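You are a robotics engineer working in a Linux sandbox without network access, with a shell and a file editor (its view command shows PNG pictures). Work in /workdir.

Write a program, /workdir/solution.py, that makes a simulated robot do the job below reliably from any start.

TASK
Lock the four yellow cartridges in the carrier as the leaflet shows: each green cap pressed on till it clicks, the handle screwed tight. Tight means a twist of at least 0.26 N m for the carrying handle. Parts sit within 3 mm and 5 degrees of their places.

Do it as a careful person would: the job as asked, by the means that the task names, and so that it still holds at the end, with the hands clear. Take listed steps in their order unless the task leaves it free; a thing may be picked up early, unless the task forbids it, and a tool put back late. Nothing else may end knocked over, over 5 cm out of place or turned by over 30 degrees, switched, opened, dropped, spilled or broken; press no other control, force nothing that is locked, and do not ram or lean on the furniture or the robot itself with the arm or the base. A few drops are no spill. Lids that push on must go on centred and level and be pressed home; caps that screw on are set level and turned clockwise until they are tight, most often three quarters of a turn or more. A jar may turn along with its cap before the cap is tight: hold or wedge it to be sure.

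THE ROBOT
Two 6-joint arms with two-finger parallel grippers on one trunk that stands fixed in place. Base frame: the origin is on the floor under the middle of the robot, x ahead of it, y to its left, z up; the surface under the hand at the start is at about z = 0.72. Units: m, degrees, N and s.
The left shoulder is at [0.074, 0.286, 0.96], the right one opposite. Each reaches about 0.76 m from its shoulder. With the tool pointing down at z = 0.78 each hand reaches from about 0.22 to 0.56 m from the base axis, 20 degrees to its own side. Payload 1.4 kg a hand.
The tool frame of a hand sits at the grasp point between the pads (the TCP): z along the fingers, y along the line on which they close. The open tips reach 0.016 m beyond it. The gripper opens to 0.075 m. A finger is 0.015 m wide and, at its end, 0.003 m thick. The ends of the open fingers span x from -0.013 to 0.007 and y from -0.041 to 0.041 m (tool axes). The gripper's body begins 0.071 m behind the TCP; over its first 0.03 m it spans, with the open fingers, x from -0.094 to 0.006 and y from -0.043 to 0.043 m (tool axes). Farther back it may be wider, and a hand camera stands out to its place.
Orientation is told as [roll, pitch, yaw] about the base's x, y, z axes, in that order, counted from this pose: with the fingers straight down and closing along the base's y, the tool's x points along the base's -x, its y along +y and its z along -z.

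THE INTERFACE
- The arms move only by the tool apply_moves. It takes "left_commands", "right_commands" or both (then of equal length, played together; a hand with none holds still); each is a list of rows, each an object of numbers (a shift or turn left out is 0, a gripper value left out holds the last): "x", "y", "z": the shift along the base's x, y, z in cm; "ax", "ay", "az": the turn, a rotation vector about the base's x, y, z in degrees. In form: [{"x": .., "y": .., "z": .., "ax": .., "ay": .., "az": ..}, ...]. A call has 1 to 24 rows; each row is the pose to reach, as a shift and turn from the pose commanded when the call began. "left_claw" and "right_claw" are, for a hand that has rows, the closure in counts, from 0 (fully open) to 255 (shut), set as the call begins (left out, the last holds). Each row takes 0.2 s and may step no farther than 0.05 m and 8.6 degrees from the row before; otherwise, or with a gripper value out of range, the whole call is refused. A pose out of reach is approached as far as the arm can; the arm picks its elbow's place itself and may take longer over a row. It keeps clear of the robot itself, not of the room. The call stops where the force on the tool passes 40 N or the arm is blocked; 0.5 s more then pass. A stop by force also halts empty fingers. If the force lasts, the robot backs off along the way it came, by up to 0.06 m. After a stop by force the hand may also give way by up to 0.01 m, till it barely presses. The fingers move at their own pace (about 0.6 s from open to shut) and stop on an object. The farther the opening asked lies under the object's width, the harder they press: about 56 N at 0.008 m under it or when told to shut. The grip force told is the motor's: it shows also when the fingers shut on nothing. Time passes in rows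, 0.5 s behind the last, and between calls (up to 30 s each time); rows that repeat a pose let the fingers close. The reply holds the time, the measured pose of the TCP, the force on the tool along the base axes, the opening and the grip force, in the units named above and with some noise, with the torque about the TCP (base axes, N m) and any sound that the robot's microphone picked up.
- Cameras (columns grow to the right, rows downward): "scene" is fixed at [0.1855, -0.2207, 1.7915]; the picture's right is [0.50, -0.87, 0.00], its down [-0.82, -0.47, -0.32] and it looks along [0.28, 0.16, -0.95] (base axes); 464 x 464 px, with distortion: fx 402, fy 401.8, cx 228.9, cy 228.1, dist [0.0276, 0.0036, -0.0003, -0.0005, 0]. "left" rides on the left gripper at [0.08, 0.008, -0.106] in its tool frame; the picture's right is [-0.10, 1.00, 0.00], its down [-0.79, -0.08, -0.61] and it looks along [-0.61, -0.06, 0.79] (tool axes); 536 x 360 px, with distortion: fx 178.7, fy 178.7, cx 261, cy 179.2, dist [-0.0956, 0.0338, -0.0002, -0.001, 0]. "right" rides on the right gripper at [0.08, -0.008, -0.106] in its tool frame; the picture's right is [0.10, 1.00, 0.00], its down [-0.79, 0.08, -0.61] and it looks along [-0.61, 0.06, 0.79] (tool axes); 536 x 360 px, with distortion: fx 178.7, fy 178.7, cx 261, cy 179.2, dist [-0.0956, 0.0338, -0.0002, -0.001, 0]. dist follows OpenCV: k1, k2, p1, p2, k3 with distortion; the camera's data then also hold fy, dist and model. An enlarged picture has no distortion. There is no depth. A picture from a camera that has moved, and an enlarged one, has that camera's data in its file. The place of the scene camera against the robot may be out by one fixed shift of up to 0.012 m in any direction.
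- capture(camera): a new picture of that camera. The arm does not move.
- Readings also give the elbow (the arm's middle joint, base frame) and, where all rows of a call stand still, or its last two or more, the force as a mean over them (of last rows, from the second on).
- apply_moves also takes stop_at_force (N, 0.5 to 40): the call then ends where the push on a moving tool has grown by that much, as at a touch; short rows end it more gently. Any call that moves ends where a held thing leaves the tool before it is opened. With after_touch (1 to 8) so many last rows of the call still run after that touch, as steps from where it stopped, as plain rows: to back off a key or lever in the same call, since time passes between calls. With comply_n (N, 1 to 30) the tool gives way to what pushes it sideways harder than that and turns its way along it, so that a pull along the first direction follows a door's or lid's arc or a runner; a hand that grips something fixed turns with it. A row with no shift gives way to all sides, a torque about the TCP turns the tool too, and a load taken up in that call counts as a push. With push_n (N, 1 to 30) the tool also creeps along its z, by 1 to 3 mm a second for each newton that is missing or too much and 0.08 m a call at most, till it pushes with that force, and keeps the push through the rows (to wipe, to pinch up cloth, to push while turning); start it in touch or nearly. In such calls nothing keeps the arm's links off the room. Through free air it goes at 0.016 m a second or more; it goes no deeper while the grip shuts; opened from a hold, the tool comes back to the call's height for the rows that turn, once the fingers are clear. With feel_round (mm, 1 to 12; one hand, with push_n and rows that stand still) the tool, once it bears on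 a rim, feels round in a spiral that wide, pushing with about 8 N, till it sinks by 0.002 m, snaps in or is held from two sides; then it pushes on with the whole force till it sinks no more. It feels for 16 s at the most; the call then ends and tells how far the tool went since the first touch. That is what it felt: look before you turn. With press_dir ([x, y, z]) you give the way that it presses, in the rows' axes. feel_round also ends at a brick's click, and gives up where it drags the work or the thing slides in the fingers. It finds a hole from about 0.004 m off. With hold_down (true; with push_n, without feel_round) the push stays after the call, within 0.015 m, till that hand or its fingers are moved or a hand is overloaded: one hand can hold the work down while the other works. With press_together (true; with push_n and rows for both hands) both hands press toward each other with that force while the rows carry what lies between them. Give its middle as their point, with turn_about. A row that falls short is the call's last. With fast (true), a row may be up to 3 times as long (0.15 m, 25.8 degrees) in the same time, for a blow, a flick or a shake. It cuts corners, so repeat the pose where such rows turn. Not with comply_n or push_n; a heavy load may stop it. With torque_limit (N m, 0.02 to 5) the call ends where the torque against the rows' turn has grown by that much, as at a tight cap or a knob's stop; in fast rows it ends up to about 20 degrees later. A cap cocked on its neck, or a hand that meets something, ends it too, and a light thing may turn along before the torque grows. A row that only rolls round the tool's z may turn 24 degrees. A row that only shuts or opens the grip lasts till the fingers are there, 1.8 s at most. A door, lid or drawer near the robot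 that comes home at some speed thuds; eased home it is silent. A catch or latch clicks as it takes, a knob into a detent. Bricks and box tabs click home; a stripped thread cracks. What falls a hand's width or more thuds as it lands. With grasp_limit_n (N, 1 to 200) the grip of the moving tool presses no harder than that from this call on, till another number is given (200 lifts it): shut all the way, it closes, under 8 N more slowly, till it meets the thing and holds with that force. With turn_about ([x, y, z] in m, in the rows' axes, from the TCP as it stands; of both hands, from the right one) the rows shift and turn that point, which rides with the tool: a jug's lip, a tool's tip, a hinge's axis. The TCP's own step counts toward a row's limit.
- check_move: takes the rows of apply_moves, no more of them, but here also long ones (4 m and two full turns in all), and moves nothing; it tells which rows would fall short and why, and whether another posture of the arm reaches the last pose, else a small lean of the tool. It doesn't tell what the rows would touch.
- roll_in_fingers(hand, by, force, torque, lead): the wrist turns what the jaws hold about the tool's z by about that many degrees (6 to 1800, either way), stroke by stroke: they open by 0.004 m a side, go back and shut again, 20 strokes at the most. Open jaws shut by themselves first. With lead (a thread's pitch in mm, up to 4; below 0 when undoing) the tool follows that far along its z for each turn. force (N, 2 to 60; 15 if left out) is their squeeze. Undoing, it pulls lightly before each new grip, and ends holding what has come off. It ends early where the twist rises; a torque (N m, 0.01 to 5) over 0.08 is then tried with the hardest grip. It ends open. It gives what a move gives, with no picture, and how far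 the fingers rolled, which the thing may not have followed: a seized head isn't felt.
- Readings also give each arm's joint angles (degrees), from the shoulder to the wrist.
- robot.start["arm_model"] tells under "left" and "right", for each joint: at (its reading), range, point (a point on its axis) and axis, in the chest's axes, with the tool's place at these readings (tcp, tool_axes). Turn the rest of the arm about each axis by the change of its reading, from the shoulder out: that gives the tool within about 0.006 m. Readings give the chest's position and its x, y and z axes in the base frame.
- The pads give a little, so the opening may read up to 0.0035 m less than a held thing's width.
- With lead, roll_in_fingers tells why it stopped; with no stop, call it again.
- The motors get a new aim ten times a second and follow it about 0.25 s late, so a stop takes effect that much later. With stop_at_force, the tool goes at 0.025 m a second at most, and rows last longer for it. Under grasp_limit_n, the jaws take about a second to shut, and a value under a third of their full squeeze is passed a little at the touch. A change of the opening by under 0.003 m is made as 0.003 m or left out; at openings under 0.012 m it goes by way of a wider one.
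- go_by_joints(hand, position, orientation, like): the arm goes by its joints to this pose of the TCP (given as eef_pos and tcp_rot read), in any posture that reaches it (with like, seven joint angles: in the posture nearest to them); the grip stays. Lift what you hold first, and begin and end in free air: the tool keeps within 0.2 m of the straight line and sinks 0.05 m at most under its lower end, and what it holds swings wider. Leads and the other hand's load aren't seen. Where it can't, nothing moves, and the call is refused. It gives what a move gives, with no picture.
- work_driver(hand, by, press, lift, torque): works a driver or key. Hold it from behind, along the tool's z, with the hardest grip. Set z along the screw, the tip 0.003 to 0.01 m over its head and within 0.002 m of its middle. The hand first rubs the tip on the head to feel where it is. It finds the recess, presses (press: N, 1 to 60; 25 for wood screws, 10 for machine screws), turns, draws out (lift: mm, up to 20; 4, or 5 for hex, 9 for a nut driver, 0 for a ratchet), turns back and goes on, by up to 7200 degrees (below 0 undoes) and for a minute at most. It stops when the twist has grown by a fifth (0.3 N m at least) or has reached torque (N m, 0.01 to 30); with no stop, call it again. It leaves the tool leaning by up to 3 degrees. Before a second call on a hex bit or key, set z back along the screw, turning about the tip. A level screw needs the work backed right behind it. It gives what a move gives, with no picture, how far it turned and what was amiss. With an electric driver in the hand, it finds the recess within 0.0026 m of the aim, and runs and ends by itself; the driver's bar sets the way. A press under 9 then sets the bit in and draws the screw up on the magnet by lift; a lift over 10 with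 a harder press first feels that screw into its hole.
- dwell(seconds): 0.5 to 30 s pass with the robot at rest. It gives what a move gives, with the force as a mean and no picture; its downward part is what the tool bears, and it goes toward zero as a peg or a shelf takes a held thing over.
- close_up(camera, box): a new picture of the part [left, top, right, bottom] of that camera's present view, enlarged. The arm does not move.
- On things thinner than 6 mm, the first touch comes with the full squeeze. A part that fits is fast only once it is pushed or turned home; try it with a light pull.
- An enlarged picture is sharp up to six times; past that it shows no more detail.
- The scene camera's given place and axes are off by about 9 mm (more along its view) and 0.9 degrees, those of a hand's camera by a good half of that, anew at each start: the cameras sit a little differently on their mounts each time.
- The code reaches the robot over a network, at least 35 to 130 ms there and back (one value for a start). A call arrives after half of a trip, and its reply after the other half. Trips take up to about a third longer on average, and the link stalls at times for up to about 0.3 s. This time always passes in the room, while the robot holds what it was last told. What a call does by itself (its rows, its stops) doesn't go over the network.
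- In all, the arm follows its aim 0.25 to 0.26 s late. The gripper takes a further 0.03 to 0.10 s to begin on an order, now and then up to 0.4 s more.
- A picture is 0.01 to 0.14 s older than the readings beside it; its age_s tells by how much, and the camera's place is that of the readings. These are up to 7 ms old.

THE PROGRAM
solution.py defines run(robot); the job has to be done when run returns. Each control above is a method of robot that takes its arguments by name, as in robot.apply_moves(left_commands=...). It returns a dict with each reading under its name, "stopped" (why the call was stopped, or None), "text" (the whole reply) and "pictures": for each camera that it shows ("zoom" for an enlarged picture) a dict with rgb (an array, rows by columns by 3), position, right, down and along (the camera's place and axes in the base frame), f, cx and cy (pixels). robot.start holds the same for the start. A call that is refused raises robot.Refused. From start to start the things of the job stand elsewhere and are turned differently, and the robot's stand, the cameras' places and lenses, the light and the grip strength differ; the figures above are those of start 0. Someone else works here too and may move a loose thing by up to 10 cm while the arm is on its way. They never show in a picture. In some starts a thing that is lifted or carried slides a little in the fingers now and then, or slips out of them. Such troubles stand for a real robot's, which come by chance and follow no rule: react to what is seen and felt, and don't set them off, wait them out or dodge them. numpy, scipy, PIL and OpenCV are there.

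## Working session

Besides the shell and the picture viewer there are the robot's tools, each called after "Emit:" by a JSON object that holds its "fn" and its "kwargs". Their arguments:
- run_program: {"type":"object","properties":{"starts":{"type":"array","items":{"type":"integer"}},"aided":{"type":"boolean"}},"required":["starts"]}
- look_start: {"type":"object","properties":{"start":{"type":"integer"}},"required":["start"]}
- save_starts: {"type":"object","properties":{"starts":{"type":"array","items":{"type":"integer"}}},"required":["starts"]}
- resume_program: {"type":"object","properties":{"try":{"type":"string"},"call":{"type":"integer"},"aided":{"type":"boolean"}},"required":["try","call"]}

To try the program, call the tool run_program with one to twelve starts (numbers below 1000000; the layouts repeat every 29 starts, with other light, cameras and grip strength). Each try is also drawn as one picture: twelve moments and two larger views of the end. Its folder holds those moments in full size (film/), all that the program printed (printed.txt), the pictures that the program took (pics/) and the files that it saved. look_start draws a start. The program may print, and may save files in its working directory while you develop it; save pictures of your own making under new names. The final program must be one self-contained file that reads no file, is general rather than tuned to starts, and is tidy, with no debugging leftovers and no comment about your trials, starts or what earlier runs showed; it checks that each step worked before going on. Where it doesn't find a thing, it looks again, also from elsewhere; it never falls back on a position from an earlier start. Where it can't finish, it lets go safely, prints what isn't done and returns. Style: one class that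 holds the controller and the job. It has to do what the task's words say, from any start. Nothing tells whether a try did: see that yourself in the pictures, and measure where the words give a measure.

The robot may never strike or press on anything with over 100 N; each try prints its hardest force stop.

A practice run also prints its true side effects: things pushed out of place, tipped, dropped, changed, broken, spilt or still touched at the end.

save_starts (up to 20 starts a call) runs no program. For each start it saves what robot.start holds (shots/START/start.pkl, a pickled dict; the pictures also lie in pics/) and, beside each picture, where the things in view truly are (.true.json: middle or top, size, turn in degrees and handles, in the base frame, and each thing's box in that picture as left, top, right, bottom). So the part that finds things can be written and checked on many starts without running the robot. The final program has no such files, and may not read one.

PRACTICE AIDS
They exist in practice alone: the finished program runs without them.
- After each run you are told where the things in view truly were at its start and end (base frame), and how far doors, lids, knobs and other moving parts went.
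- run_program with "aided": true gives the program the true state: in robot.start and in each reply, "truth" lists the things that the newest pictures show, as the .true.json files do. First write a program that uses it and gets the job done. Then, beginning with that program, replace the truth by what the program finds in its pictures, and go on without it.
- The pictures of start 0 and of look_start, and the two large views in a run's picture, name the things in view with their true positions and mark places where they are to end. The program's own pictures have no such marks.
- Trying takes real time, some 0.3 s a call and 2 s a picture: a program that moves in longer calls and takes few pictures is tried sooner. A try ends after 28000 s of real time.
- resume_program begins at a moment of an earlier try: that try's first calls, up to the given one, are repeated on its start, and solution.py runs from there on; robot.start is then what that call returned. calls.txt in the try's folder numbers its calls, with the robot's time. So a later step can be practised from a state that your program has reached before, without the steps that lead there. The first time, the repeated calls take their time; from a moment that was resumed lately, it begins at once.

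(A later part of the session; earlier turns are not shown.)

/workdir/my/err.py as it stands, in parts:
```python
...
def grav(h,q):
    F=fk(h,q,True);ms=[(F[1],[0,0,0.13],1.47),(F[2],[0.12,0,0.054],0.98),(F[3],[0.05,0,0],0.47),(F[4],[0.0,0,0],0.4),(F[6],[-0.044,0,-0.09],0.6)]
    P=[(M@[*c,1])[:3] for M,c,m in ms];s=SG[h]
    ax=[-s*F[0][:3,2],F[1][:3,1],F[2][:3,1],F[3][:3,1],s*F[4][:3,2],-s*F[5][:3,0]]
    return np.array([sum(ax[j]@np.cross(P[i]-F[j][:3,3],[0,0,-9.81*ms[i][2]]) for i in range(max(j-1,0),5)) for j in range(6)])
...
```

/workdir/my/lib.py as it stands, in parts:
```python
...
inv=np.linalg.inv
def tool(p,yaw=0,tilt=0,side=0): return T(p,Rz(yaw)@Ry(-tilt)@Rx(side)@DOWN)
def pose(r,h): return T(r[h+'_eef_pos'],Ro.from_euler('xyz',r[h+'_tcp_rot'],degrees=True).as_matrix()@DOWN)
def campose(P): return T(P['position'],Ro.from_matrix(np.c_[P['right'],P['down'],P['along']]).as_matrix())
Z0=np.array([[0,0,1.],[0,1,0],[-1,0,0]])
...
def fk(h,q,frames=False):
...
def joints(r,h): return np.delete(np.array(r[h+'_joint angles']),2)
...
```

View /workdir/my/a.png

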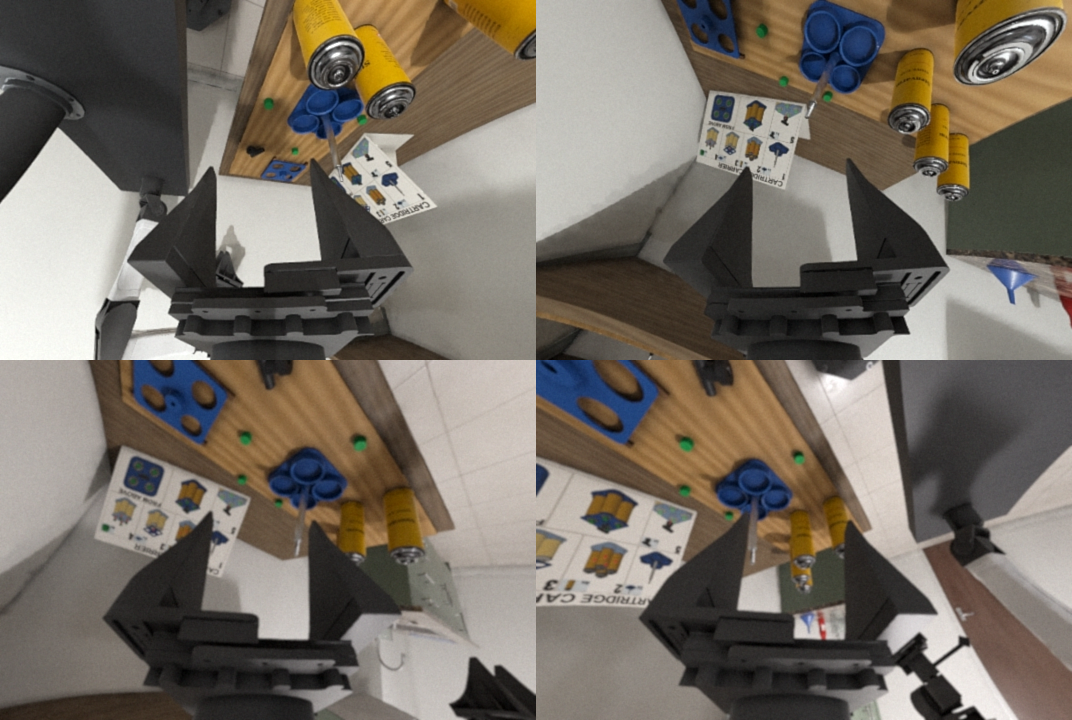

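```bash
mkdir -p /workdir/my/src; cd /workdir/my/src
cat > 10_head.py <<'E'
"""Lock four gas cartridges in their carrier: cartridges, yoke plate, stem caps, carrying handle.

The hand cameras match the outlines of the parts. One Kalman filter takes these matches and
keeps both the poses of the parts and the errors of the arms, so that all moves are planned in
true poses. Lengths are in metres and angles in radians; tables of dimensions are in millimetres.
"""
from itertools import product
from types import SimpleNamespace as Record

import cv2
import numpy as np
from numpy.linalg import inv, norm
from scipy.sparse.csgraph import dijkstra
from scipy.spatial.distance import cdist
from scipy.spatial.transform import Rotation

MM = 1e-3
DEG = np.pi / 180
X, Y, Z = range(3)
EYE = np.eye(4)
UP = np.array([0.0, 0.0, 1.0])


# ---------------------------------------------------------------- poses

def frame(place, axes=np.eye(3)):
    """Pose matrix; this and the other pose helpers also take stacks."""
    place = np.asarray(place, float)
    pose = np.zeros(np.broadcast_shapes(place.shape[:-1], axes.shape[:-2]) + (4, 4))
    pose[..., :3, :3], pose[..., :3, 3], pose[..., 3, 3] = axes, place, 1
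    return pose


def shift(x=0.0, y=0.0, z=0.0):
    return frame(np.stack(np.broadcast_arrays(x, y, z), -1))


def turn(axis, angle):
    pose = np.zeros(np.shape(angle) + (4, 4)) + EYE
    a, b = (axis + 1) % 3, (axis + 2) % 3
    pose[..., a, a] = pose[..., b, b] = np.cos(angle)
    pose[..., b, a], pose[..., a, b] = np.sin(angle), -np.sin(angle)
    return pose


def twist(step):
    """Pose for a step given as rotation vector and shift."""
    return frame(step[..., 3:], Rotation.from_rotvec(step[..., :3]).as_matrix())


def untwist(pose):
    return np.concatenate([Rotation.from_matrix(pose[..., :3, :3]).as_rotvec(), pose[..., :3, 3]], -1)


def adjoint(pose):
    """Matrix that rewrites a small step of this frame as a step of its parent frame."""
    axes = pose[:3, :3]
    return np.block([[axes, 0 * axes], [np.cross(pose[:3, 3], axes.T).T, axes]])


def apply(pose, points):
    return points @ np.swapaxes(pose[..., :3, :3], -1, -2) + pose[..., None, :3, 3]


def between(start, end, shares):
    """Poses on the straight way from start to end."""
    return start @ twist(np.multiply.outer(shares, untwist(inv(start) @ end)))


def lean(pose):
    """Angle between the z axis of a pose and the vertical."""
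    return np.arccos(np.clip(pose[..., 2, 2], -1, 1))


def heading(pose):
    return np.arctan2(pose[..., 1, 0], pose[..., 0, 0])


def pointing(yaw, tilt):
    """Tool axes with the fingers tilted from straight down toward the heading yaw."""
    return turn(Z, yaw) @ turn(Y, np.pi - tilt)


def ramp(value, low, high):
    return np.clip((value - low) / (high - low), 0, 1)


# ---------------------------------------------------------------- the arms

SIDES = {"left": 1, "right": -1}
JOINTS = [((0, 0, 0), Z), ((0.02, 0, 0), Y), ((0, 0, 0.264), Y),
          ((0.245, 0, 0.06), Y), ((0.074, 0, 0), Z), ((0, 0, 0), X)]
FLANGE = shift(0.1663, 0, -0.044) @ turn(Y, 90 * DEG)
JOINT_LOW = np.array([-110, -70, -54, -84, -82, -113]) * DEG
JOINT_HIGH = np.array([110, 112, 80, 84, 82, 113]) * DEG
JOINT_LEVERS = np.array([0.45, 0.45, 0.4, 0.25, 0.2, 0.12])
LINK_MASSES = [(1, (0, 0, 0.13), 1.47), (2, (0.12, 0, 0.054), 0.98), (3, (0.05, 0, 0), 0.47),
               (4, (0, 0, 0), 0.4), (6, (-0.044, 0, -0.09), 0.6)]
FULL_OPENING = 75 * MM

# What is unknown about an arm: joint offsets, joint softness (per N m), the seats of the
# shoulder and of the camera, and a small wander of the tool that fades as the arm moves.
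OFFSETS, SOFTNESS, SHOULDER, MOUNT, WANDER = (slice(i, i + 6) for i in range(0, 30, 6))
ERROR_MEAN = np.r_[np.zeros(6), np.array([0, 0.04, 0.07, 0.25, 0.7, 0.7]) * DEG, np.zeros(18)]
ERROR_SPREAD = np.r_[np.array([0.3, 1, 1, 2.5, 2.5, 2.5, 0.01, 0.03, 0.04, 0.2, 0.4, 0.4]) * DEG,
                     np.repeat([0.3 * DEG, 7 * MM, 0.45 * DEG, 4 * MM, 0.15 * DEG, 0.6 * MM], 3)]


def link_poses(joints):
    """Poses of the six links and the tool in the shoulder's frame."""
    pose, poses = EYE, []
    for i, (offset, axis) in enumerate(JOINTS):
        pose = pose @ frame(offset) @ turn(axis, joints[..., i])
        poses.append(pose)
    return np.stack(poses + [pose @ FLANGE], -3)


def joints_for(tool):
    """Joint angles that put the tool at a pose in the shoulder's frame; a straight elbow if too far."""
    wrist = tool @ inv(FLANGE)
    swing = np.arctan2(wrist[..., 1, 3], wrist[..., 0, 3])
    wrist = turn(Z, -swing) @ wrist
    pitch = np.arctan2(-wrist[..., 2, 0], wrist[..., 0, 0])
    out = wrist[..., 0, 3] - 0.02 - 0.074 * np.cos(pitch)
    up = wrist[..., 2, 3] + 0.074 * np.sin(pitch)
    upper, fore, span = 0.264, np.hypot(0.245, 0.06), np.hypot(out, up)
    rise = np.arctan2(out, up) - np.arccos(np.clip((upper ** 2 + span ** 2 - fore ** 2) / (2 * upper * span), -1, 1))
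    dip = np.arctan2(upper * np.cos(rise) - up, out - upper * np.sin(rise)) + np.arctan2(0.06, 0.245)
    return np.stack([swing, rise, dip - rise, pitch - dip, np.arcsin(np.clip(wrist[..., 1, 0], -1, 1)),
                     np.arctan2(-wrist[..., 1, 2], wrist[..., 1, 1])], -1)


def joint_room(joints):
    """Angle by which the joints keep within their ranges."""
    return np.minimum(joints - JOINT_LOW, JOINT_HIGH - joints).min(-1)


def gravity_torques(joints, load):
    """Torques on the joints from the links and from a load (its place in the tool frame, its mass)."""
    links = link_poses(joints)
    axes = np.stack([links[..., i, :3, axis] for i, (_, axis) in enumerate(JOINTS)], -2)
    torques = 0
    for link, place, mass in LINK_MASSES + [(6, *load)]:
        lever = apply(links[..., link, :, :], np.array([place])) - links[..., :6, :3, 3]
        moment = lever[..., 0] * axes[..., 1] - lever[..., 1] * axes[..., 0]
        torques = torques + 9.81 * mass * moment * (np.arange(6) <= link)
    return torques


def hull_balls(side, opening):
    """Balls (x, y, z, radius) that cover the links of an arm, listed by link; the tool comes last."""
    half = opening / MM / 2
    hand = [(-44, 0, z, 31) for z in (-100, -130, -160)] + [(89, 8 * side, -118, 21)]
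    hand += [(x, 4 * side, -120, 9) for x in (0, 20, 40, 60)]
    hand += [(x, y, -75, 13) for x in (-84, -64, -44, -24, -4) for y in (-30, -10, 10, 30)]
    for z in (14.5, 10, 5, 0, -6, -13, -21, -30, -40, -52):
        radius = np.interp(z, [-55, -15, 16], [11, 3, 1.5])
        back = np.interp(z - radius, [-60, -40, 16], [-94, -50, -6])
        across = np.linspace(back + radius, 6 - radius, 2 if z > 2 else 3 if z > -25 else 4)
        hand += [(x, way * (half + radius), z, radius) for x in across for way in (1, -1)]
    balls = {1: [(0, 0, z, 45) for z in (90, 150, 210, 264)],
             2: [(x, 0, 60, 38) for x in (20, 75, 130, 185, 245)],
             3: [(35, 0, 30, 38), (74, 0, 60, 36), (74, 0, 15, 36)],
             6: hand}
    return {link: np.array(rows, float) * MM for link, rows in balls.items()}

E
cat > 20_parts.py <<'E'

# ---------------------------------------------------------------- the parts

OTHER, BLUE, GREEN, YELLOW, BLACK, STEEL = range(6)
TABLE_TOP, BOARD_TOP = 0.72, 0.735
BOARD_MIDDLE, BOARD_HALF = np.array([-0.02, 0]), np.array([0.165, 0.44])  # seen from the carrier
POCKETS = np.array([[40, -40], [40, 40], [-40, -40], [-40, 40]]) * MM


def lathe(profile, paint, at=EYE, smooth=()):
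    """Solid of revolution from (radius, height) corners; the smooth corners show no edge."""
    profile = np.array(profile, float) * MM
    return Record(profile=profile, paint=np.broadcast_to(paint, len(profile) - 1), at=at, smooth=smooth)


def plate(half, corner, thickness, hole=0):
    """Square plate with round corners and perhaps a hole over each pocket."""
    return Record(profile=None, half=half * MM, corner=corner * MM, top=thickness * MM, hole=hole * MM, at=EYE)


def block(half_x, half_y, low, high, corner=0, at=EYE):
    """Obstacle: a box whose upright edges are rounded."""
    return Record(half=np.array([half_x, half_y, (high - low) / 2]) * MM, corner=corner * MM,
                  at=at @ shift(z=(low + high) / 2 * MM))


def drum(radius, low, high, at=EYE):
    return block(radius, radius, low, high, radius, at)


def block_distance(box, points):
    """Signed distance from a block of points given in its own frame."""
    over = np.abs(points) - box.half
    x, y, z = over[..., 0] + box.corner, over[..., 1] + box.corner, over[..., 2]
    side = np.hypot(np.maximum(x, 0), np.maximum(y, 0)) + np.minimum(np.maximum(x, y), 0) - box.corner
    return np.hypot(np.maximum(side, 0), np.maximum(z, 0)) + np.minimum(np.maximum(side, z), 0)


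def block_skin(box):
    """Points spread over the surface of a block."""
    grid = np.array(list(product(*(np.linspace(-1, 1, max(2, int(2 * half / 0.02) + 2)) for half in box.half))))
    points = grid[np.abs(grid).max(1) == 1] * box.half
    core = np.clip(points[:, :2], box.corner - box.half[:2], box.half[:2] - box.corner)
    out = points[:, :2] - core
    points[:, :2] = core + out * np.minimum(1, box.corner / (norm(out, axis=1, keepdims=True) + 1e-9))
    return apply(box.at, points)


def part(name, colour, middle, mass, solids, blocks, rests):
    """A kind of part; rests are its stable poses over a point of a flat top, the usual one first."""
    return Record(name=name, colour=colour, middle=np.array([0, 0, middle * MM]), mass=mass, solids=solids,
                  blocks=blocks, rests=rests, skin=np.vstack([block_skin(box) for box in blocks]))


def lying(height, tilt, middle):
    return shift(z=height * MM) @ turn(X, tilt * DEG) @ shift(z=-middle * MM)


BAR = shift(z=40.5 * MM) @ turn(Y, 90 * DEG)
CARRIER = part(
    "carrier", BLUE, 20, 0.5,
    [plate(82.3, 30, 7.4), lathe([(9, 7.4), (9, 180), (3.8, 180), (3.8, 216), (0, 216)], STEEL)]
    + [lathe([(38.6, 7.4), (38.6, 28.8), (35.5, 28.8), (33.9, 26.3), (33.9, 7.4)], BLUE, shift(*at), smooth=(2,))
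       for at in POCKETS],
    [block(81, 81, 0, 30, 35), drum(9, 0, 180), drum(4.5, 180, 216)], [EYE])
CARTRIDGE = part(
    "cartridge", YELLOW, 85, 0.3,
    [lathe([(0, 0), (33, 0), (33, 3), (32.55, 3), (32.55, 158.6), (33.2, 158.6), (33.2, 163), (29, 165), (24, 173),
            (16, 178), (19.5, 180), (16.5, 182), (5.5, 182), (5.5, 184), (2, 184), (2, 191), (0, 191)],
           [STEEL] * 3 + [YELLOW] + [STEEL] * 12)],
    [drum(33, 0, 166), drum(21, 166, 182), drum(4, 182, 191)], [EYE, lying(33, 90, 85)])
YOKE = part(
    "yoke plate", BLUE, 6, 0.12,
    [plate(75, 14, 4, 24.4), lathe([(14.9, 4), (14.9, 26), (4.5, 26), (4.5, 0)], BLUE)],
    [block(75, 75, 0, 4, 13), drum(15, 4, 26)], [shift(z=12 * MM), EYE])
CAP = part(
    "cap", GREEN, 9, 0.005,
    [lathe([(0, 0), (12.4, 0), (12.4, 1), (10.9, 16.4), (0, 16.4)], GREEN, smooth=(2,))],
    [drum(12.4, 0, 18)], [EYE, lying(9, 180, 9), lying(11.7, 95, 9)])
HANDLE = part(
    "handle", BLACK, 25, 0.04,
    [lathe([(0, 0), (16, 0), (16, 14), (11, 14), (11, 40.5), (0, 40.5)], BLACK),
     lathe([(0, -29), (6.5, -29), (8.5, -27), (8.5, 27), (6.5, 29), (0, 29)], BLACK, BAR)],
    [drum(16, 0, 14), drum(11, 14, 40), drum(8.5, -29, 29, BAR)], [lying(12.6, 103, 25), EYE])

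E
cat > 30_vision.py <<'E'

# ---------------------------------------------------------------- pictures

def likeness(rgb):
    """How much each pixel looks like each paint, from 0 to 1."""
    red, green, blue = np.moveaxis(rgb, -1, 0)
    total = red + green + blue + 12
    is_blue = ramp((blue - red) / total, 0.04, 0.14) * ramp((blue - green) / total, 0, 0.04)
    is_green = ramp((green - np.maximum(red, blue)) / total, 0.04, 0.14)
    is_yellow = ramp((np.minimum(green, red) - blue) / total, 0.22, 0.31) * ramp((red - green) / total, -0.02, 0.03)
    tint = np.abs(red - blue) / total
    is_black = ramp(tint, 0.14, 0.07) * ramp(total, 380, 280) * (1 - is_green)
    is_steel = ramp(tint, 0.16, 0.08) * (1 - is_blue) * (1 - is_green)
    return np.stack([0 * total, is_blue, is_green, is_yellow, is_black, is_steel], -1)


def project(view, points):
    """Pixels of points given in the camera's frame; far outside the picture if the lens can't see them."""
    depth = np.maximum(points[..., 2], 1e-4)
    x, y = points[..., 0] / depth, points[..., 1] / depth
    r2 = np.minimum(x * x + y * y, 9)
    k1, k2, p1, p2, k3 = view.distortion
    gain = 1 + r2 * (k1 + r2 * (k2 + r2 * k3))
    x, y = x * gain + 2 * p1 * x * y + p2 * (r2 + 2 * x * x), y * gain + p1 * (r2 + 2 * y * y) + 2 * p2 * x * y
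    return np.clip(np.stack([x, y], -1) * view.focal + view.centre, -9000, 9000)


def sample(image, pixels, border=cv2.BORDER_REPLICATE):
    return cv2.remap(image, pixels.astype(np.float32), None, cv2.INTER_LINEAR, borderMode=border)


def ray_hits(solid, eye, rays):
    """Multiple of each ray at which it first meets a solid (all in the solid's frame), and the paint there."""
    with np.errstate(all="ignore"):
        if solid.profile is None:
            depth = (np.array([0, solid.top]) - eye[2]) / rays[:, 2:]
            spot = np.abs(eye[:2] + depth[..., None] * rays[:, None, :2])
            inside = norm(np.maximum(spot - solid.half + solid.corner, 0), axis=2) < solid.corner
            inside &= (norm(spot - POCKETS[1], axis=2) >= solid.hole) & (depth > 0)
            return np.where(inside, depth, np.inf).min(1), np.full(len(rays), BLUE)
        (r0, z0), (r1, z1) = solid.profile[:-1].T, solid.profile[1:].T
        flat = z0 == z1
        slope = np.where(flat, 0, (r1 - r0) / (z1 - z0))
        rise, radius = rays[:, 2:], r0 + slope * (eye[2] - z0)
        square, mixed = (rays[:, :2] ** 2).sum(1, keepdims=True), rays[:, :2] @ eye[:2, None]
        a, b = square - (slope * rise) ** 2, mixed - radius * slope * rise
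        root = np.sqrt(b * b - a * (eye[:2] @ eye[:2] - radius ** 2))
        depth = np.full(a.shape, np.inf)
        for hit in ((-b - root) / a, (-b + root) / a):
            z = eye[2] + hit * rise
            depth = np.where(((z - z0) * (z - z1) <= 0) & (hit > 0) & (hit < depth), hit, depth)
        hit = (z0 - eye[2]) / rise
        r = np.sqrt(eye[:2] @ eye[:2] + 2 * hit * mixed + hit * hit * square)
        depth = np.where(flat, np.where(((r - r0) * (r - r1) <= 0) & (hit > 0), hit, np.inf), depth)
        return depth.min(1), solid.paint[depth.argmin(1)]


def cast(scene, rays):
    """First hits of rays from the origin in a scene of (pose, part) pairs: depths and paints."""
    depth, paint = np.full(len(rays), np.inf), np.full(len(rays), OTHER)
    ways = rays / norm(rays, axis=1, keepdims=True)
    for pose, kind in scene:
        middle = apply(pose, kind.skin.mean(0))[0]
        size = norm(kind.skin - kind.skin.mean(0), axis=1).max() + 5 * MM
        near = np.flatnonzero(middle @ middle - (ways @ middle) ** 2 < size ** 2)
        for solid in kind.solids if len(near) else ():
            back = inv(pose @ solid.at)
            hit, colour = ray_hits(solid, back[:3, 3], rays[near] @ back[:3, :3].T)
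            paint[near] = np.where(hit < depth[near], colour, paint[near])
            depth[near] = np.minimum(hit, depth[near])
    return depth, paint


def ring(radius, step):
    count = int(np.clip(2 * np.pi * radius / step, 16, 120))
    return turn(Z, (np.arange(count) + 0.5) * 2 * np.pi / count)[:, :3, 0]


def edge_rows(points, along, outward, paint):
    return np.column_stack([*np.broadcast_arrays(points, along, outward), np.broadcast_to(paint, len(points))])


def plate_edges(solid, eye, step):
    """Edges of a plate as seen from eye, in rows of point, direction, outward direction and paint."""
    straight = solid.half - solid.corner
    round_ = ring(solid.corner, step)
    points, normals = [round_ * solid.corner + np.sign(round_) * straight], [round_]
    line = np.linspace(-straight, straight, int(2 * straight / step) + 2)[:, None]
    for out in ring(1, np.inf)[:4] * 0 + turn(Z, np.arange(4) * 90 * DEG)[:, :3, 0]:
        points.append(out * solid.half + line * np.cross(UP, out))
        normals.append(out + 0 * line)
    for pocket in POCKETS if solid.hole else ():
        points.append(ring(solid.hole, step) * solid.hole + [*pocket, 0])
        normals.append(-ring(solid.hole, step))
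    points, normals = np.vstack(points), np.vstack(normals)
    upper = (((eye - points) * normals).sum(1) > 0) != (eye[2] > solid.top)
    points[:, 2] = upper * solid.top
    return edge_rows(points, np.cross(UP, normals), normals + np.outer(2 * upper - 1, UP), BLUE)


def lathe_edges(solid, eye, step):
    """Edges of a solid of revolution as seen from eye, in the same rows."""
    corners, paint, rows = solid.profile, solid.paint, []
    slopes = np.diff(corners, axis=0) / norm(np.diff(corners, axis=0), axis=1, keepdims=True)
    normals = slopes[:, ::-1] * [1, -1]

    def swept(out, pair):
        return out * pair[..., :1] + UP * pair[..., 1:]

    for i in range(1, len(slopes)):
        out = ring(corners[i, 0], step)
        points, along = swept(out, corners[i]), np.cross(UP, out)
        before, after = swept(out, normals[i - 1]), swept(out, normals[i])
        see_before, see_after = (((eye - points) * normal).sum(1) > 0 for normal in (before, after))
        convex = normals[i - 1] @ slopes[i] < 0
        if convex:
            rim = edge_rows(points, along, before + after, np.where(see_before, paint[i - 1], paint[i]))
            rows.append(rim[see_before != see_after])
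        if paint[i - 1] != paint[i]:
            k, way, seen = (i, -1, see_after) if paint[i - 1] == STEEL else (i - 1, 1, see_before)
            border = edge_rows(points, along, way * swept(out, slopes[k]), paint[k])
            rows.append(border[see_before & see_after if convex else seen])
        elif convex and i not in solid.smooth and paint[i] != STEEL:
            rows.append(edge_rows(points, along, before, paint[i])[see_before & see_after])
    for i in np.flatnonzero(normals[:, 0] > 0.2):
        cosine = normals[i] @ (corners[i] - [0, eye[2]]) / (normals[i, 0] * norm(eye[:2]) + 1e-12)
        count = round(norm(corners[i + 1] - corners[i]) / step)
        line = corners[i] + np.outer(np.arange(count) + 0.5, corners[i + 1] - corners[i]) / max(count, 1)
        for way in (1, -1) if abs(cosine) < 1 else ():
            out = turn(Z, np.arctan2(eye[1], eye[0]) + way * np.arccos(cosine))[:3, 0]
            rows.append(edge_rows(swept(out, line), swept(out, slopes[i]), swept(out, normals[i]), paint[i]))
    return np.vstack(rows)


def visible_edges(view, pose, kind, scene, balls):
    """Points on the edges that a part should show, with their pixels and outward normals.

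    The part's pose, the scene and the balls that cover the robot are given in the camera's frame.
    """
    step = 6 * max(norm(apply(pose, kind.middle)), 0.08) / view.focal[0]
    rows = []
    for solid in kind.solids:
        edges = (plate_edges if solid.profile is None else lathe_edges)(solid, inv(pose @ solid.at)[:3, 3], step)
        edges[:, :9] = (edges[:, :9].reshape(-1, 3) @ solid.at[:3, :3].T).reshape(-1, 9)
        edges[:, :3] += solid.at[:3, 3]
        rows.append(edges)
    rows = np.vstack(rows)
    pixels = project(view, apply(pose, rows[:, :3]))
    rows = rows[((pixels > 4) & (pixels < np.array(view.image.shape[1::-1]) - 5)).all(1)]
    points, paint = apply(pose, rows[:, :3]), rows[:, 9].astype(int)
    pixels, distance = project(view, points), norm(points, axis=1)
    along, outward = (project(view, points + 1e-4 * rows[:, i:i + 3] @ pose[:3, :3].T) - pixels for i in (3, 6))
    normals = along[:, ::-1] * [1, -1] / (norm(along, axis=1, keepdims=True) + 1e-12)
    normals *= np.where((normals * outward).sum(1, keepdims=True) < 0, -1, 1)
    aside = np.c_[normals, 0 * distance] * points[:, 2:] / view.focal[0] * 1.5
    depth, met = (found.reshape(2, -1) for found in cast(scene, np.vstack([points + aside, points - aside])))
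    keep = depth[0] * distance > distance - 5 * MM - 2 * norm(aside, axis=1)
    keep &= (depth[1] * distance > distance - 60 * MM) & (met[1] == paint)
    keep &= (met[0] != paint) | (paint == BLUE) | (paint == GREEN)
    ahead = (points / distance[:, None]) @ balls[:, :3].T
    covered = (balls[:, :3] ** 2).sum(1) - ahead ** 2 < (balls[:, 3] + 1.5 * MM) ** 2
    keep &= ~(covered & (ahead > 0) & ((ahead < distance[:, None]) | (paint[:, None] >= BLACK))).any(1)
    return Record(points=rows[keep, :3], pixels=pixels[keep], normals=normals[keep], paint=paint[keep],
                  inner=(met[0] == paint)[keep])


def seek_edges(view, edges, reach):
    """For each edge point, the offset along its normal of the best edge in the picture, and its strength."""
    steps = np.arange(-int(reach) - 4, int(reach) + 5)
    line = edges.pixels[:, None] + steps[:, None] * edges.normals[:, None]
    along = edges.normals[:, None, ::-1] * [1, -1]
    colours = sum(sample(view.image, line + aside * along) for aside in (-1.5, 0, 1.5)) / 3
    change = norm(colours[:, 4:-2] - colours[:, 2:-4], axis=2)
    contrast = change / (colours[:, 3:-3].mean(2) + 20)
    like = np.take_along_axis(likeness(colours), edges.paint[:, None, None], 2)[..., 0]
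    fits = np.where(edges.inner[:, None], like[:, :-6] * like[:, 6:], np.clip(like[:, :-6] - like[:, 6:], 0, 1))
    peak = np.pad((change[:, 1:-1] >= change[:, 2:]) & (change[:, 1:-1] > change[:, :-2]), ((0, 0), (1, 1)))
    strength, steps = ramp(contrast, 0, 0.12) * fits * peak, steps[3:-3]
    score = strength * (0.3 + 0.7 * ramp(contrast, 0, 0.5)) * np.exp(-(steps / reach) ** 2)
    row, best = np.arange(len(score)), score.argmax(1).clip(1, len(steps) - 2)
    low, mid, high = (change[row, best + i] for i in (-1, 0, 1))
    return steps[best] + np.clip(0.5 * (low - high) / (low - 2 * mid + high - 1e-6), -0.5, 0.5), strength[row, best]


def slide_edges(view, edges, colour, reach):
    """Shift in pixels that lays the whole outline best over a patch of its colour."""
    outer = ~edges.inner & (edges.paint == colour)
    pixels, normals = edges.pixels[outer], edges.normals[outer]
    if not len(pixels):
        return np.zeros(2)
    shifts = np.array(list(product(np.linspace(-reach, reach, 25), repeat=2)))
    like, band = np.ascontiguousarray(view.like[..., colour]), max(2, reach / 12)
    score = sum(way * sample(like, pixels - way * band * normals + shifts[:, None]).mean(1) for way in (1, -1))
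    return shifts[(score - 0.05 * (shifts ** 2).sum(1) / reach ** 2).argmax()]


def edge_slopes(view, pose, edges):
    """Pixels by which the edge points move outward with a step of the part, and with its seeming swell."""
    points = apply(pose, edges.points)
    moved = project(view, points[:, None] + 1e-5 * pose[:3, :3].T) - project(view, points)[:, None]
    slope = (moved * edges.normals[:, None]).sum(2) / 1e-5
    swell = np.hypot(0.3, 0.2 * MM * norm(slope, axis=1)) * ~edges.inner
    return np.c_[np.cross(edges.points, slope), slope, swell]


def edge_information(pose, slopes, offsets, weights):
    """What edge offsets tell of a part's pose, allowing for swell and for flaws of the model."""
    sight = inv(pose)[:3, 3]
    flaws = np.diag(np.repeat([0.15 * DEG, 0.2 * MM], 3) ** 2)
    flaws[3:, 3:] += np.outer(sight, sight) * 0.004 ** 2
    nuisance = np.c_[slopes[:, :6] @ np.linalg.cholesky(flaws), slopes[:, 6]]
    both = np.c_[nuisance, slopes[:, :6], offsets]
    gram = both.T @ (both * weights[:, None])
    gram = gram[7:, 7:] - gram[7:, :7] @ np.linalg.solve(gram[:7, :7] + np.eye(7), gram[:7, 7:])
    return gram[:6, :6], gram[:6, 6]

E
sed -i 's/for out in ring(1, np.inf)\[:4\] \* 0 + turn/for out in turn/' 30_vision.py
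cat 10_head.py 20_parts.py 30_vision.py > /tmp/t.py; cd /tmp; python3 - <<'E'
import sys; sys.path.insert(0,'/workdir/my')
import lib, err, t, numpy as np
q=np.array([20,30,80,40,70,25.]);h='left';s=1
a=np.radians([-s*q[0],q[1],q[2]-90,q[3],s*(q[4]-90),-s*q[5]])
M=t.shift(0.06,0.3,0.96)@t.link_poses(a)[-1]
print(np.abs(M-lib.fk(h,q)).max(),np.abs(t.joints_for(t.link_poses(a)[-1])-a).max())
print(t.gravity_torques(a,((0,0,0),0)),err.grav(h,q))
print(np.abs(t.pointing(.3,.4)-lib.tool([0,0,0],np.degrees(.3),np.degrees(.4))).max())
print({k:len(v) for k,v in t.hull_balls(1,0.075).items()},[len(k.skin) for k in (t.CARRIER,t.CARTRIDGE,t.YOKE,t.CAP,t.HANDLE)])
A=t.twist(np.array([.3,.2,.1,.5,.4,.2]));d=np.array([1,2,3,4,5,6])*1e-6
print(t.untwist(A@t.twist(d)@np.linalg.inv(A))-t.adjoint(A)@d)
E
```

```text
2.220446049250313e-16 1.1102230246251565e-16
[0.     9.6767 5.5668 0.6892 0.133  0.    ] [ 0.      9.6767  5.5668  0.6892  0.133  -0.    ]
1.1102230246251565e-16
{1: 4, 2: 5, 3: 3, 6: 88} [292, 218, 188, 18, 60]
[-0. -0. -0.  0.  0. -0.]
```

```bash
cd /workdir/my/src
cat > 40_core.py <<'E'

# ---------------------------------------------------------------- the job

class CarrierJob:
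    """The controller of both arms and the job that it does."""

    def __init__(self, robot):
        self.robot = robot
        self.arms = []
        for i, (name, side) in enumerate(SIDES.items()):
            shoulder = shift(*robot.start["chest position"]) @ shift(0.06, 0.3 * side)
            self.arms.append(Record(name=name, side=side, slots=slice(30 * i, 30 * i + 30), shoulder=shoulder,
                                    errors=ERROR_MEAN.copy(), held=None, aim=None))
        self.covariance = np.diag(np.tile(ERROR_SPREAD, 2) ** 2)
        self.things = []
        self.carrier = self.board = None
        self.body = [block(300, 480, 0, 905, at=shift(-0.13)), drum(50, 900, 1800, shift(-0.1))]
        self.furniture = [block(400, 700, 0, 950, at=shift(0.6))]
        self.read(robot.start)
        for arm in self.arms:
            arm.aim = arm.reading

    # ------------------------------------------------------------ where arms and things truly are

    def read(self, reply):
        """Take the readings of a reply."""
        self.reply = reply
        for arm in self.arms:
            axes = Rotation.from_euler("xyz", reply[arm.name + "_tcp_rot"], degrees=True).as_matrix()
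            arm.reading = frame(reply[arm.name + "_eef_pos"], axes) @ pointing(0, 0)
            joints = joints_for(inv(arm.shoulder) @ arm.reading)
            if arm.aim is not None:
                self.fade_wander(arm, np.abs(joints - arm.joints) @ JOINT_LEVERS)
            arm.joints, arm.opening = joints, reply[arm.name + "_width"]

    def fade_wander(self, arm, travel):
        kept, slots = np.exp(-travel / 0.2), np.arange(arm.slots.start, arm.slots.stop)[WANDER]
        arm.errors[WANDER] *= kept
        self.covariance[slots] *= kept
        self.covariance[:, slots] *= kept
        self.covariance[slots, slots] += (1 - kept ** 2) * ERROR_SPREAD[WANDER] ** 2

    def load(self, arm):
        return (apply(arm.held.pose, arm.held.kind.middle)[0], arm.held.kind.mass) if arm.held else (UP, 0)

    def true_joints(self, arm):
        sag = arm.errors[SOFTNESS] * gravity_torques(arm.joints, self.load(arm))
        return arm.joints + arm.errors[OFFSETS] + sag

    def true_links(self, arm, joints):
        links = arm.shoulder @ twist(arm.errors[SHOULDER]) @ link_poses(joints)
        links[..., 6, :, :] = links[..., 6, :, :] @ twist(arm.errors[WANDER])
        return links

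    def tool(self, arm):
        return self.true_links(arm, self.true_joints(arm))[6]

    def solve(self, arm, tool):
        """True joint angles for true poses of the tool."""
        return joints_for(inv(arm.shoulder @ twist(arm.errors[SHOULDER])) @ tool @ inv(twist(arm.errors[WANDER])))

    def tool_with_slopes(self, arm, joints, load, mount=None):
        """True pose of the tool, or of the camera on its mount, and how it changes with the unknowns."""
        errors = arm.errors + np.vstack([np.zeros(30), 1e-6 * np.eye(30)])
        joints = joints + errors[:, OFFSETS] + errors[:, SOFTNESS] * gravity_torques(joints, load)
        poses = arm.shoulder @ twist(errors[:, SHOULDER]) @ link_poses(joints)[:, 6] @ twist(errors[:, WANDER])
        if mount is not None:
            poses = poses @ mount @ twist(errors[:, MOUNT])
        slopes = np.zeros((6, len(self.covariance)))
        slopes[:, arm.slots] = untwist(inv(poses[0]) @ poses[1:]).T / 1e-6
        return poses[0], slopes

    def pose_with_slopes(self, thing):
        """True pose of a thing, which may ride on an arm or on the carrier, and its slopes."""
        if thing.on is None:
            under, slopes = EYE, np.zeros((6, len(self.covariance)))
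        elif thing.on in self.arms:
            under, slopes = self.tool_with_slopes(thing.on, thing.on.joints, self.load(thing.on))
        else:
            under, slopes = self.pose_with_slopes(thing.on)
        slopes = adjoint(inv(thing.pose)) @ slopes
        slopes[:, thing.slots] += np.eye(6)
        return under @ thing.pose, slopes

    def pose(self, thing):
        if thing.on in self.arms:
            return self.tool(thing.on) @ thing.pose
        return thing.pose if thing.on is None else self.pose(thing.on) @ thing.pose

    def middle(self, thing):
        return apply(self.pose(thing), thing.kind.middle)[0]

    def new_thing(self, kind):
        count = len(self.covariance)
        self.covariance = np.pad(self.covariance, (0, 6))
        self.things.append(Record(slots=slice(count, count + 6), kind=kind, pose=EYE, on=None, done=False, match=None))
        return self.things[-1]

    def believe(self, thing, on, pose, turns, shifts, pivot=None):
        """Start afresh with a thing's pose on its support, with spreads (degrees, mm) along the support's axes."""
        thing.on, thing.pose = on, pose
        self.covariance[thing.slots] = self.covariance[:, thing.slots] = 0
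        self.doubt(thing, turns, shifts, pivot)

    def doubt(self, thing, turns, shifts, pivot=None):
        pivot = apply(thing.pose, thing.kind.middle)[0] if pivot is None else pivot
        spread = adjoint(inv(thing.pose) @ frame(pivot)) * np.r_[np.multiply(turns, DEG), np.multiply(shifts, MM)]
        self.covariance[thing.slots, thing.slots] += spread @ spread.T

    def correct(self, step):
        for arm in self.arms:
            arm.errors = arm.errors + step[arm.slots]
        for thing in self.things:
            thing.pose = thing.pose @ twist(step[thing.slots])

    # ------------------------------------------------------------ looking

    def balls(self, arm, joints=None, opening=None):
        """Middles and radii of the balls that cover an arm."""
        links = self.true_links(arm, self.true_joints(arm) if joints is None else joints)
        hull = hull_balls(arm.side, arm.opening if opening is None else opening)
        middles = np.concatenate([apply(links[..., i, :, :], rows[:, :3]) for i, rows in hull.items()], -2)
        return middles, np.concatenate([rows[:, 3] for rows in hull.values()])

    def other(self, arm):
        return self.arms[arm is self.arms[0]]

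    def camera(self, view):
        return self.tool_with_slopes(view.arm, view.joints, view.load, view.mount)

    def picture(self, arm, box=None):
        """A new view of a hand camera, whole or enlarged."""
        if box is None:
            shot = self.robot.capture(camera=arm.name)["pictures"][arm.name]
        else:
            shot = self.robot.close_up(camera=arm.name, box=[int(edge) for edge in box])["pictures"]["zoom"]
        axes = Rotation.from_matrix(np.c_[shot["right"], shot["down"], shot["along"]]).as_matrix()
        image = cv2.GaussianBlur(np.asarray(shot["rgb"], np.float32), (0, 0), 0.8)
        return Record(arm=arm, joints=arm.joints, load=self.load(arm), image=image, like=likeness(image),
                      mount=inv(arm.reading) @ frame(shot["position"], axes),
                      focal=np.array([shot["f"], shot.get("fy") or shot["f"]]),
                      centre=np.array([shot["cx"], shot["cy"]]),
                      distortion=np.zeros(5) if shot.get("dist") is None else shot["dist"],
                      hand=hull_balls(arm.side, arm.opening)[6], beside=np.column_stack(self.balls(self.other(arm))))

    def robot_in(self, view, camera):
        """The balls that may hide things in a view, in the camera's frame."""
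        hand = apply(inv(view.mount @ twist(view.arm.errors[MOUNT])), view.hand[:, :3])
        balls = np.c_[np.vstack([hand, apply(inv(camera), view.beside[:, :3])]),
                      np.r_[view.hand[:, 3], view.beside[:, 3]]]
        return balls[(balls[:, 2] > 0) & (norm(balls[:, :3], axis=1) > 2 * balls[:, 3] + 0.01)]

    def sightings(self, view, things):
        """For each of the things in a view: its pose seen from the camera, the slopes of that, its edges."""
        camera, camera_slopes = self.camera(view)
        scene = [(inv(camera) @ self.pose(thing), thing.kind) for thing in self.things]
        balls, found = self.robot_in(view, camera), []
        for thing in things:
            pose, slopes = self.pose_with_slopes(thing)
            pose = inv(camera) @ pose
            edges = visible_edges(view, pose, thing.kind, scene, balls)
            if len(edges.points) >= 8:
                found.append(Record(thing=thing, pose=pose, edges=edges, edge_slopes=edge_slopes(view, pose, edges),
                                    slopes=slopes - adjoint(inv(pose)) @ camera_slopes))
        return found

    def measure(self, view, sighting, stage):
        """Seek the edges of a sighting, from stage to stage in a narrower band."""
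        edges, outward = sighting.edges, sighting.edge_slopes[:, :6] @ sighting.slopes
        spread = np.sqrt(((outward @ self.covariance) * outward).sum(1).mean())
        sighting.finest = 2.5 + 0.6 * MM * np.median(norm(sighting.edge_slopes[:, 3:6], axis=1))
        sighting.reach = max(sighting.finest, min(3 * spread + 1, 45) * 0.55 ** stage)
        if stage == 0 and sighting.reach > 8:
            sighting.offsets = edges.normals @ slide_edges(view, edges, sighting.thing.kind.colour, sighting.reach)
            sighting.strength = np.full(len(edges.points), 0.5)
        else:
            sighting.offsets, sighting.strength = seek_edges(view, edges, sighting.reach)
        sighting.misses = sighting.offsets

    def absorb(self, view, things):
        """Iterated Kalman update from a view. Leaves in each thing the share of its outline that matched."""
        count = len(self.covariance)
        moved, last = np.zeros(count), False
        for thing in things:
            thing.match = None
        for stage in range(9):
            sightings = self.sightings(view, things)
            for seen in sightings:
                self.measure(view, seen, stage)
                if last:
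                    hits = (seen.strength > 0.25) & (np.abs(seen.offsets) < 0.55 * seen.finest)
                    outer = ~seen.edges.inner * np.where(seen.edges.paint == STEEL, 0.3, 1)
                    seen.thing.match = hits @ outer / outer.sum() if outer.sum() > 6 else None
            if last:
                sightings = [seen for seen in sightings if (seen.thing.match or 0) > 0.45]
            for softness in (1, 0.6, 0.45):
                information, pull = np.zeros((count, count)), np.zeros(count)
                for seen in sightings:
                    weights = seen.strength / (1 + (seen.misses / (softness * seen.reach)) ** 2) ** 2
                    weights = weights * np.where(seen.edges.paint == STEEL, 0.3, 1) * (3 / seen.reach) ** 2
                    square, line = edge_information(seen.pose, seen.edge_slopes, seen.offsets, weights)
                    information += seen.slopes.T @ square @ seen.slopes
                    pull += seen.slopes.T @ line
                gain = np.linalg.solve(np.eye(count) + self.covariance @ information, self.covariance)
                step = gain @ (pull + information @ moved) - moved
                for seen in sightings:
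                    seen.misses = seen.offsets - seen.edge_slopes[:, :6] @ seen.slopes @ step
            self.correct(step)
            moved += step
            if last:
                break
            last = stage == 7 or all(seen.reach <= seen.finest for seen in sightings)
        self.covariance = (gain + gain.T) / 2

E
cat > 60_move.py <<'E'
    # ------------------------------------------------------------ keeping clear

    def obstacles(self, skip=()):
        blocks = self.body + self.furniture
        for thing in self.things:
            if thing not in skip and thing.on not in self.arms:
                pose = self.pose(thing)
                blocks += [Record(half=box.half, corner=box.corner, at=pose @ box.at) for box in thing.kind.blocks]
        return blocks

    def clearance(self, arm, joints, blocks, opening=None, laden=False):
        """Least gap to the blocks, the other arm and the arm itself for each row of joint angles."""
        points, radii = self.balls(arm, joints, opening)
        beside, beside_radii = self.balls(self.other(arm))
        own = np.full(len(joints), np.inf)
        if laden and arm.held:
            skin = apply(self.true_links(arm, joints)[:, 6] @ arm.held.pose, arm.held.kind.skin)
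            points, radii = np.concatenate([points, skin], 1), np.r_[radii, np.zeros(skin.shape[1])]
        few = np.flatnonzero((radii > 0.02) | (np.arange(len(radii)) % 4 == 0))
        gaps = cdist(points[:, few].reshape(-1, 3), beside[::2]) - beside_radii[::2]
        own = np.minimum(own, (gaps.min(1).reshape(len(joints), -1) - radii[few]).min(1) - 0.03)
        hand = few[few >= 12]
        gaps = norm(points[:, hand, None] - points[:, None, :4], axis=3).min(2) - radii[hand] - radii[0]
        least = np.minimum(np.minimum(own, gaps.min(1)), 0.06)
        x, y, z = (np.ascontiguousarray(points[..., i]) for i in range(3))
        for box in blocks:
            low, high = (box.at[:3, 3] + way * (np.abs(box.at[:3, :3]) @ box.half + 0.09) for way in (-1, 1))
            row, ball = np.nonzero((z < high[2]) & (x > low[0]) & (x < high[0]) & (y > low[1]) & (y < high[1]))
            if len(row):
                np.minimum.at(least, row, block_distance(box, apply(inv(box.at), points[row, ball])) - radii[ball])
        return least

    def room(self, arm, joints):
        return joint_room(joints - arm.errors[OFFSETS])

    def route(self, arm, goal, spread):
        """Corners in joint space of a free way to the goal, by a lazy search over random poses on the way."""
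        blocks, ends = self.obstacles(), np.array([self.true_joints(arm), goal])
        poses, count = self.true_links(arm, ends)[:, 6], int(150 * spread)
        random = np.random.default_rng(count)
        stops = between(*poses, np.clip(random.uniform(-0.4, 1.4, count), 0, 1))
        wobble = random.normal(size=(count, 6)) * [0.06, 0.06, 0.25, 0.04, 0.04, 0.04] * spread + [0, 0, 0, -0.02, 0, 0.05]
        wobble *= random.uniform(0.2, 1.3, (count, 1))
        stops = frame(stops[:, :3, 3] + wobble[:, 3:], (twist(wobble) @ stops)[:, :3, :3])
        nodes = self.solve(arm, stops)
        nodes = nodes[self.room(arm, nodes) > 0]
        nodes = np.vstack([ends, nodes])
        gaps = self.clearance(arm, nodes, blocks, laden=True)

        def too_near(joints, gap):
            away = norm((joints[:, None] - ends) * JOINT_LEVERS, axis=2)
            return gap < np.minimum((gaps[:2] - 2 * MM + 0.15 * away).min(1), 0.025 / spread ** 0.5)

        nodes = nodes[~too_near(nodes, gaps)]
        lengths = cdist(nodes * JOINT_LEVERS, nodes * JOINT_LEVERS)
        costs, free = lengths + 0.01, set()
        for _ in range(150):
            before = dijkstra(costs, indices=0, return_predecessors=True)[1]
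            if before[1] < 0:
                break
            way = [1]
            while way[0]:
                way.insert(0, before[way[0]])
            for i, j in set(zip(way, way[1:])) - free:
                line = np.linspace(nodes[i], nodes[j], int(lengths[i, j] / 0.012) + 3)[1:-1]
                if too_near(line, self.clearance(arm, line, blocks, laden=True)).any():
                    costs[i, j] = costs[j, i] = 0
                    break
                free.add((i, j))
            else:
                return nodes[way]
        return None

    # ------------------------------------------------------------ moving

    def send(self, arm, joints, touching=False, **options):
        """Move through rows of true joint angles. Unless the hand touches, it is taken to rest at its aim."""
        joints = joints - arm.errors[OFFSETS] - arm.errors[SOFTNESS] * gravity_torques(joints, self.load(arm))
        poses, before = [], arm.aim
        for pose in arm.shoulder @ link_poses(joints)[:, 6]:
            step = untwist(inv(before) @ pose)
            parts = int(max(norm(step[:3]) / (8.2 * DEG), norm(step[3:]) / 0.048)) + 1
            poses += list(between(before, pose, np.arange(1, parts + 1) / parts))
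            before = pose
        for poses in np.array_split(np.array(poses), (len(poses) + 23) // 24):
            shifts = (poses[:, :3, 3] - arm.aim[:3, 3]) * 100
            turns = untwist(poses @ inv(arm.aim))[:, :3] / DEG
            rows = [dict(zip(("x", "y", "z", "ax", "ay", "az"), row)) for row in np.c_[shifts, turns].tolist()]
            self.read(self.robot.apply_moves(**{arm.name + "_commands": rows}, **options))
            arm.aim = poses[-1] if touching and not self.reply["stopped"] else arm.reading
            if self.reply["stopped"]:
                return False
        return True

    def stay(self, arm, rows=1, **options):
        """Rows that stand still, for the fingers or for pressing."""
        self.read(self.robot.apply_moves(**{arm.name + "_commands": [{"x": 0.0}] * rows}, **options))

    def fingers(self, arm, opening, **options):
        self.stay(arm, **{arm.name + "_claw": round(255 * (1 - np.clip(opening / FULL_OPENING, 0, 1)))}, **options)

    def glide(self, arm, goal, step=0.015, **options):
        """Go straight to a true pose of the tool."""
        start = self.tool(arm)
        way = untwist(inv(start) @ goal)
        rows = int(max(norm(way[3:]), 0.25 * norm(way[:3])) / step) + 1
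        return self.send(arm, self.solve(arm, between(start, goal, np.arange(1, rows + 1) / rows)), **options)

    def settle(self, arm, goal, way=UP, within=0.7 * MM):
        """Work the tool against the joints' friction onto the line through a pose along a way."""
        for _ in range(4):
            miss = goal[:3, 3] - self.tool(arm)[:3, 3]
            if norm(np.cross(miss, way)) < within and abs(miss @ way) < 3 * within:
                break
            self.glide(arm, between(self.tool(arm), goal, 0.8))

    def travel(self, arm, goal):
        """Go to a true pose of the tool on a free way, more slowly where it is narrow."""
        for spread in (1, 2, 4):
            corners = self.route(arm, self.solve(arm, goal), spread)
            if corners is not None:
                break
        else:
            return False
        line = np.vstack([np.linspace(a, b, int(norm((b - a) * JOINT_LEVERS) / 0.008) + 2)[1:]
                          for a, b in zip(corners, corners[1:])])
        line = np.vstack([corners[0], line])
        tools = self.true_links(arm, line)[:, 6]
        steps = untwist(inv(tools[:-1]) @ tools[1:])
        lengths = np.maximum(norm(steps[:, 3:], axis=1), 0.33 * norm(steps[:, :3], axis=1))
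        from_end = np.minimum(np.cumsum(lengths), np.cumsum(lengths[::-1])[::-1])
        gaps = self.clearance(arm, line[1:], self.obstacles(), laden=True)
        pace = np.clip(np.minimum(0.008 + 0.8 * gaps, 0.012 + 0.7 * from_end), 0.008, 0.035 if arm.held else 0.045)
        clock = np.r_[0, np.cumsum(lengths / pace)]
        ticks = np.linspace(0, clock[-1], int(clock[-1]) + 2)[1:]
        return self.send(arm, np.column_stack([np.interp(ticks, clock, angles) for angles in line.T]))

    def park(self, arm):
        rest = shift(0.25, 0.3 * arm.side, 1.09) @ pointing(0, 15 * DEG)
        return norm(self.tool(arm)[:3, 3] - rest[:3, 3]) < 0.03 or self.travel(arm, rest)

E
cat > ../build.py <<'E'
import glob,sys
parts=sorted(glob.glob('/workdir/my/src/[0-9]*.py'))
src=''.join(open(p).read() for p in parts)
open('/workdir/my/job.py','w').write(src)
if 'final' in sys.argv: open('/workdir/solution.py','w').write(src)
print(len(src.splitlines()),'lines')
E
cd ..; python3 build.py
cat > ../solution.py <<'E'
import sys; sys.path.insert(0,'/workdir/my')
from job import *
import pickle,time
np.set_printoptions(precision=3,suppress=True,linewidth=170)
SURVEY=[(0.27,0.12,1.07,-10,-8,0),(0.40,0.10,1.05,-45,12,0),(0.43,0.30,1.05,-10,8,-15),(0.33,0.33,1.07,-70,0,0),(0.22,0.26,1.07,25,-12,15)]
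def run(robot):
    J=CarrierJob(robot);views=[];T={}
    for a in J.arms: J.glide(a,shift(z=0.05)@J.tool(a),0.03)
    J.furniture.append(block(600,50,0,2000,at=shift(0.4,-0.52)))
    for a in J.arms[::-1]: J.park(a)
    for a in J.arms:
        for x,y,z,yaw,tilt,side in SURVEY:
            t=time.process_time()
            G=shift(x,y*a.side,z)@pointing(yaw*a.side*DEG,tilt*DEG)@turn(X,side*a.side*DEG)
            q=J.solve(a,G);ok=J.travel(a,G)
            v=J.picture(a);v.like=None;v.image=np.round(v.image).astype(np.uint8);v.arm=a.name;views.append(v)
            if not ok or J.room(a,q)<0: print(a.name,x,y,ok,round(J.room(a,q)/DEG),q/DEG,J.reply['stopped'])
        J.park(a)
    print(J.reply['time'],time.process_time())
    pickle.dump((views,{k:v for k,v in robot.start.items() if k not in('pictures',)}),open('views.pkl','wb'))
E
```

```text
822 lines
```

Emit:
{"fn": "run_program", "kwargs": {"starts": [0], "aided": true}}

```text
start 0: the program ran to its end; ended at 19 s after 26 calls; force stops 0; side effects: none; picture: runs/007_start0/film.png
truly, at the start (base frame, m): yellow gas cartridge middle [0.726, 0.217, 0.754], turned 90.0 degrees; yellow gas cartridge middle [0.54, 0.343, 0.83], turned -17.0 degrees; yellow gas cartridge middle [0.323, 0.152, 0.83], turned 93.0 degrees; yellow gas cartridge middle [0.392, 0.368, 0.83], turned -105.0 degrees; yoke plate middle [0.485, -0.365, 0.76], turned -90.0 degrees; carrying handle middle [0.538, -0.238, 0.748], turned -92.0 degrees; green stem cap middle [0.468, -0.229, 0.744], turned 24.0 degrees; green stem cap middle [0.593, -0.318, 0.744], turned -9.0 degrees; green stem cap middle [0.441, -0.147, 0.744], turned 76.0 degrees; green stem cap middle [0.332, -0.22, 0.744], turned -143.0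 degrees; carrier base middle [0.455, -0.03, 0.843], turned -90.0 degrees; cartridge board middle [0.435, -0.03, 0.733], turned -90.0 degrees
truly, at the end (base frame, m): yellow gas cartridge middle [0.726, 0.217, 0.754], turned 90.0 degrees; yellow gas cartridge middle [0.54, 0.343, 0.83], turned -17.0 degrees; yellow gas cartridge middle [0.323, 0.152, 0.83], turned 93.0 degrees; yellow gas cartridge middle [0.392, 0.368, 0.83], turned -105.0 degrees; yoke plate middle [0.485, -0.365, 0.76], turned -90.0 degrees; carrying handle middle [0.538, -0.238, 0.748], turned -92.0 degrees; green stem cap middle [0.468, -0.229, 0.744], turned 24.0 degrees; green stem cap middle [0.593, -0.318, 0.744], turned -9.0 degrees; green stem cap middle [0.441, -0.147, 0.744], turned 76.0 degrees; green stem cap middle [0.332, -0.22, 0.744], turned -143.0 degrees; carrier base middle [0.455, -0.03, 0.843], turned -90.0 degrees
left 0.27 0.12 True -21 [-34.819  20.168 -28.3   105.401  -3.349 -24.606] None
left 0.4 0.1 True -7 [-30.787  32.352 -44.741  90.747  -2.926  13.914] None
left 0.43 0.3 True -5 [ -6.868  27.129 -35.068  89.122  14.542   3.204] None
left 0.33 0.33 True -13 [ -2.3     6.241 -12.842  96.601  -0.     67.7  ] None
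left 0.22 0.26 True -16 [  8.415  -8.659   6.235  99.578 -17.781 -17.05 ] None
right 0.27 0.12 True -21 [ 34.791  20.138 -28.257 105.391   3.345  24.578] None
right 0.4 0.1 True -7 [ 30.763  32.314 -44.68   90.725   2.931 -13.938] None
right 0.43 0.3 True -5 [  6.839  27.119 -35.052  89.109 -14.537  -3.234] None
right 0.33 0.33 True -13 [  2.26    6.239 -12.84   96.6     0.    -67.74 ] None
right 0.22 0.26 True -16 [-8.468 -8.648  6.227 99.593 17.774 16.995] None
19.4 0.522600685
```

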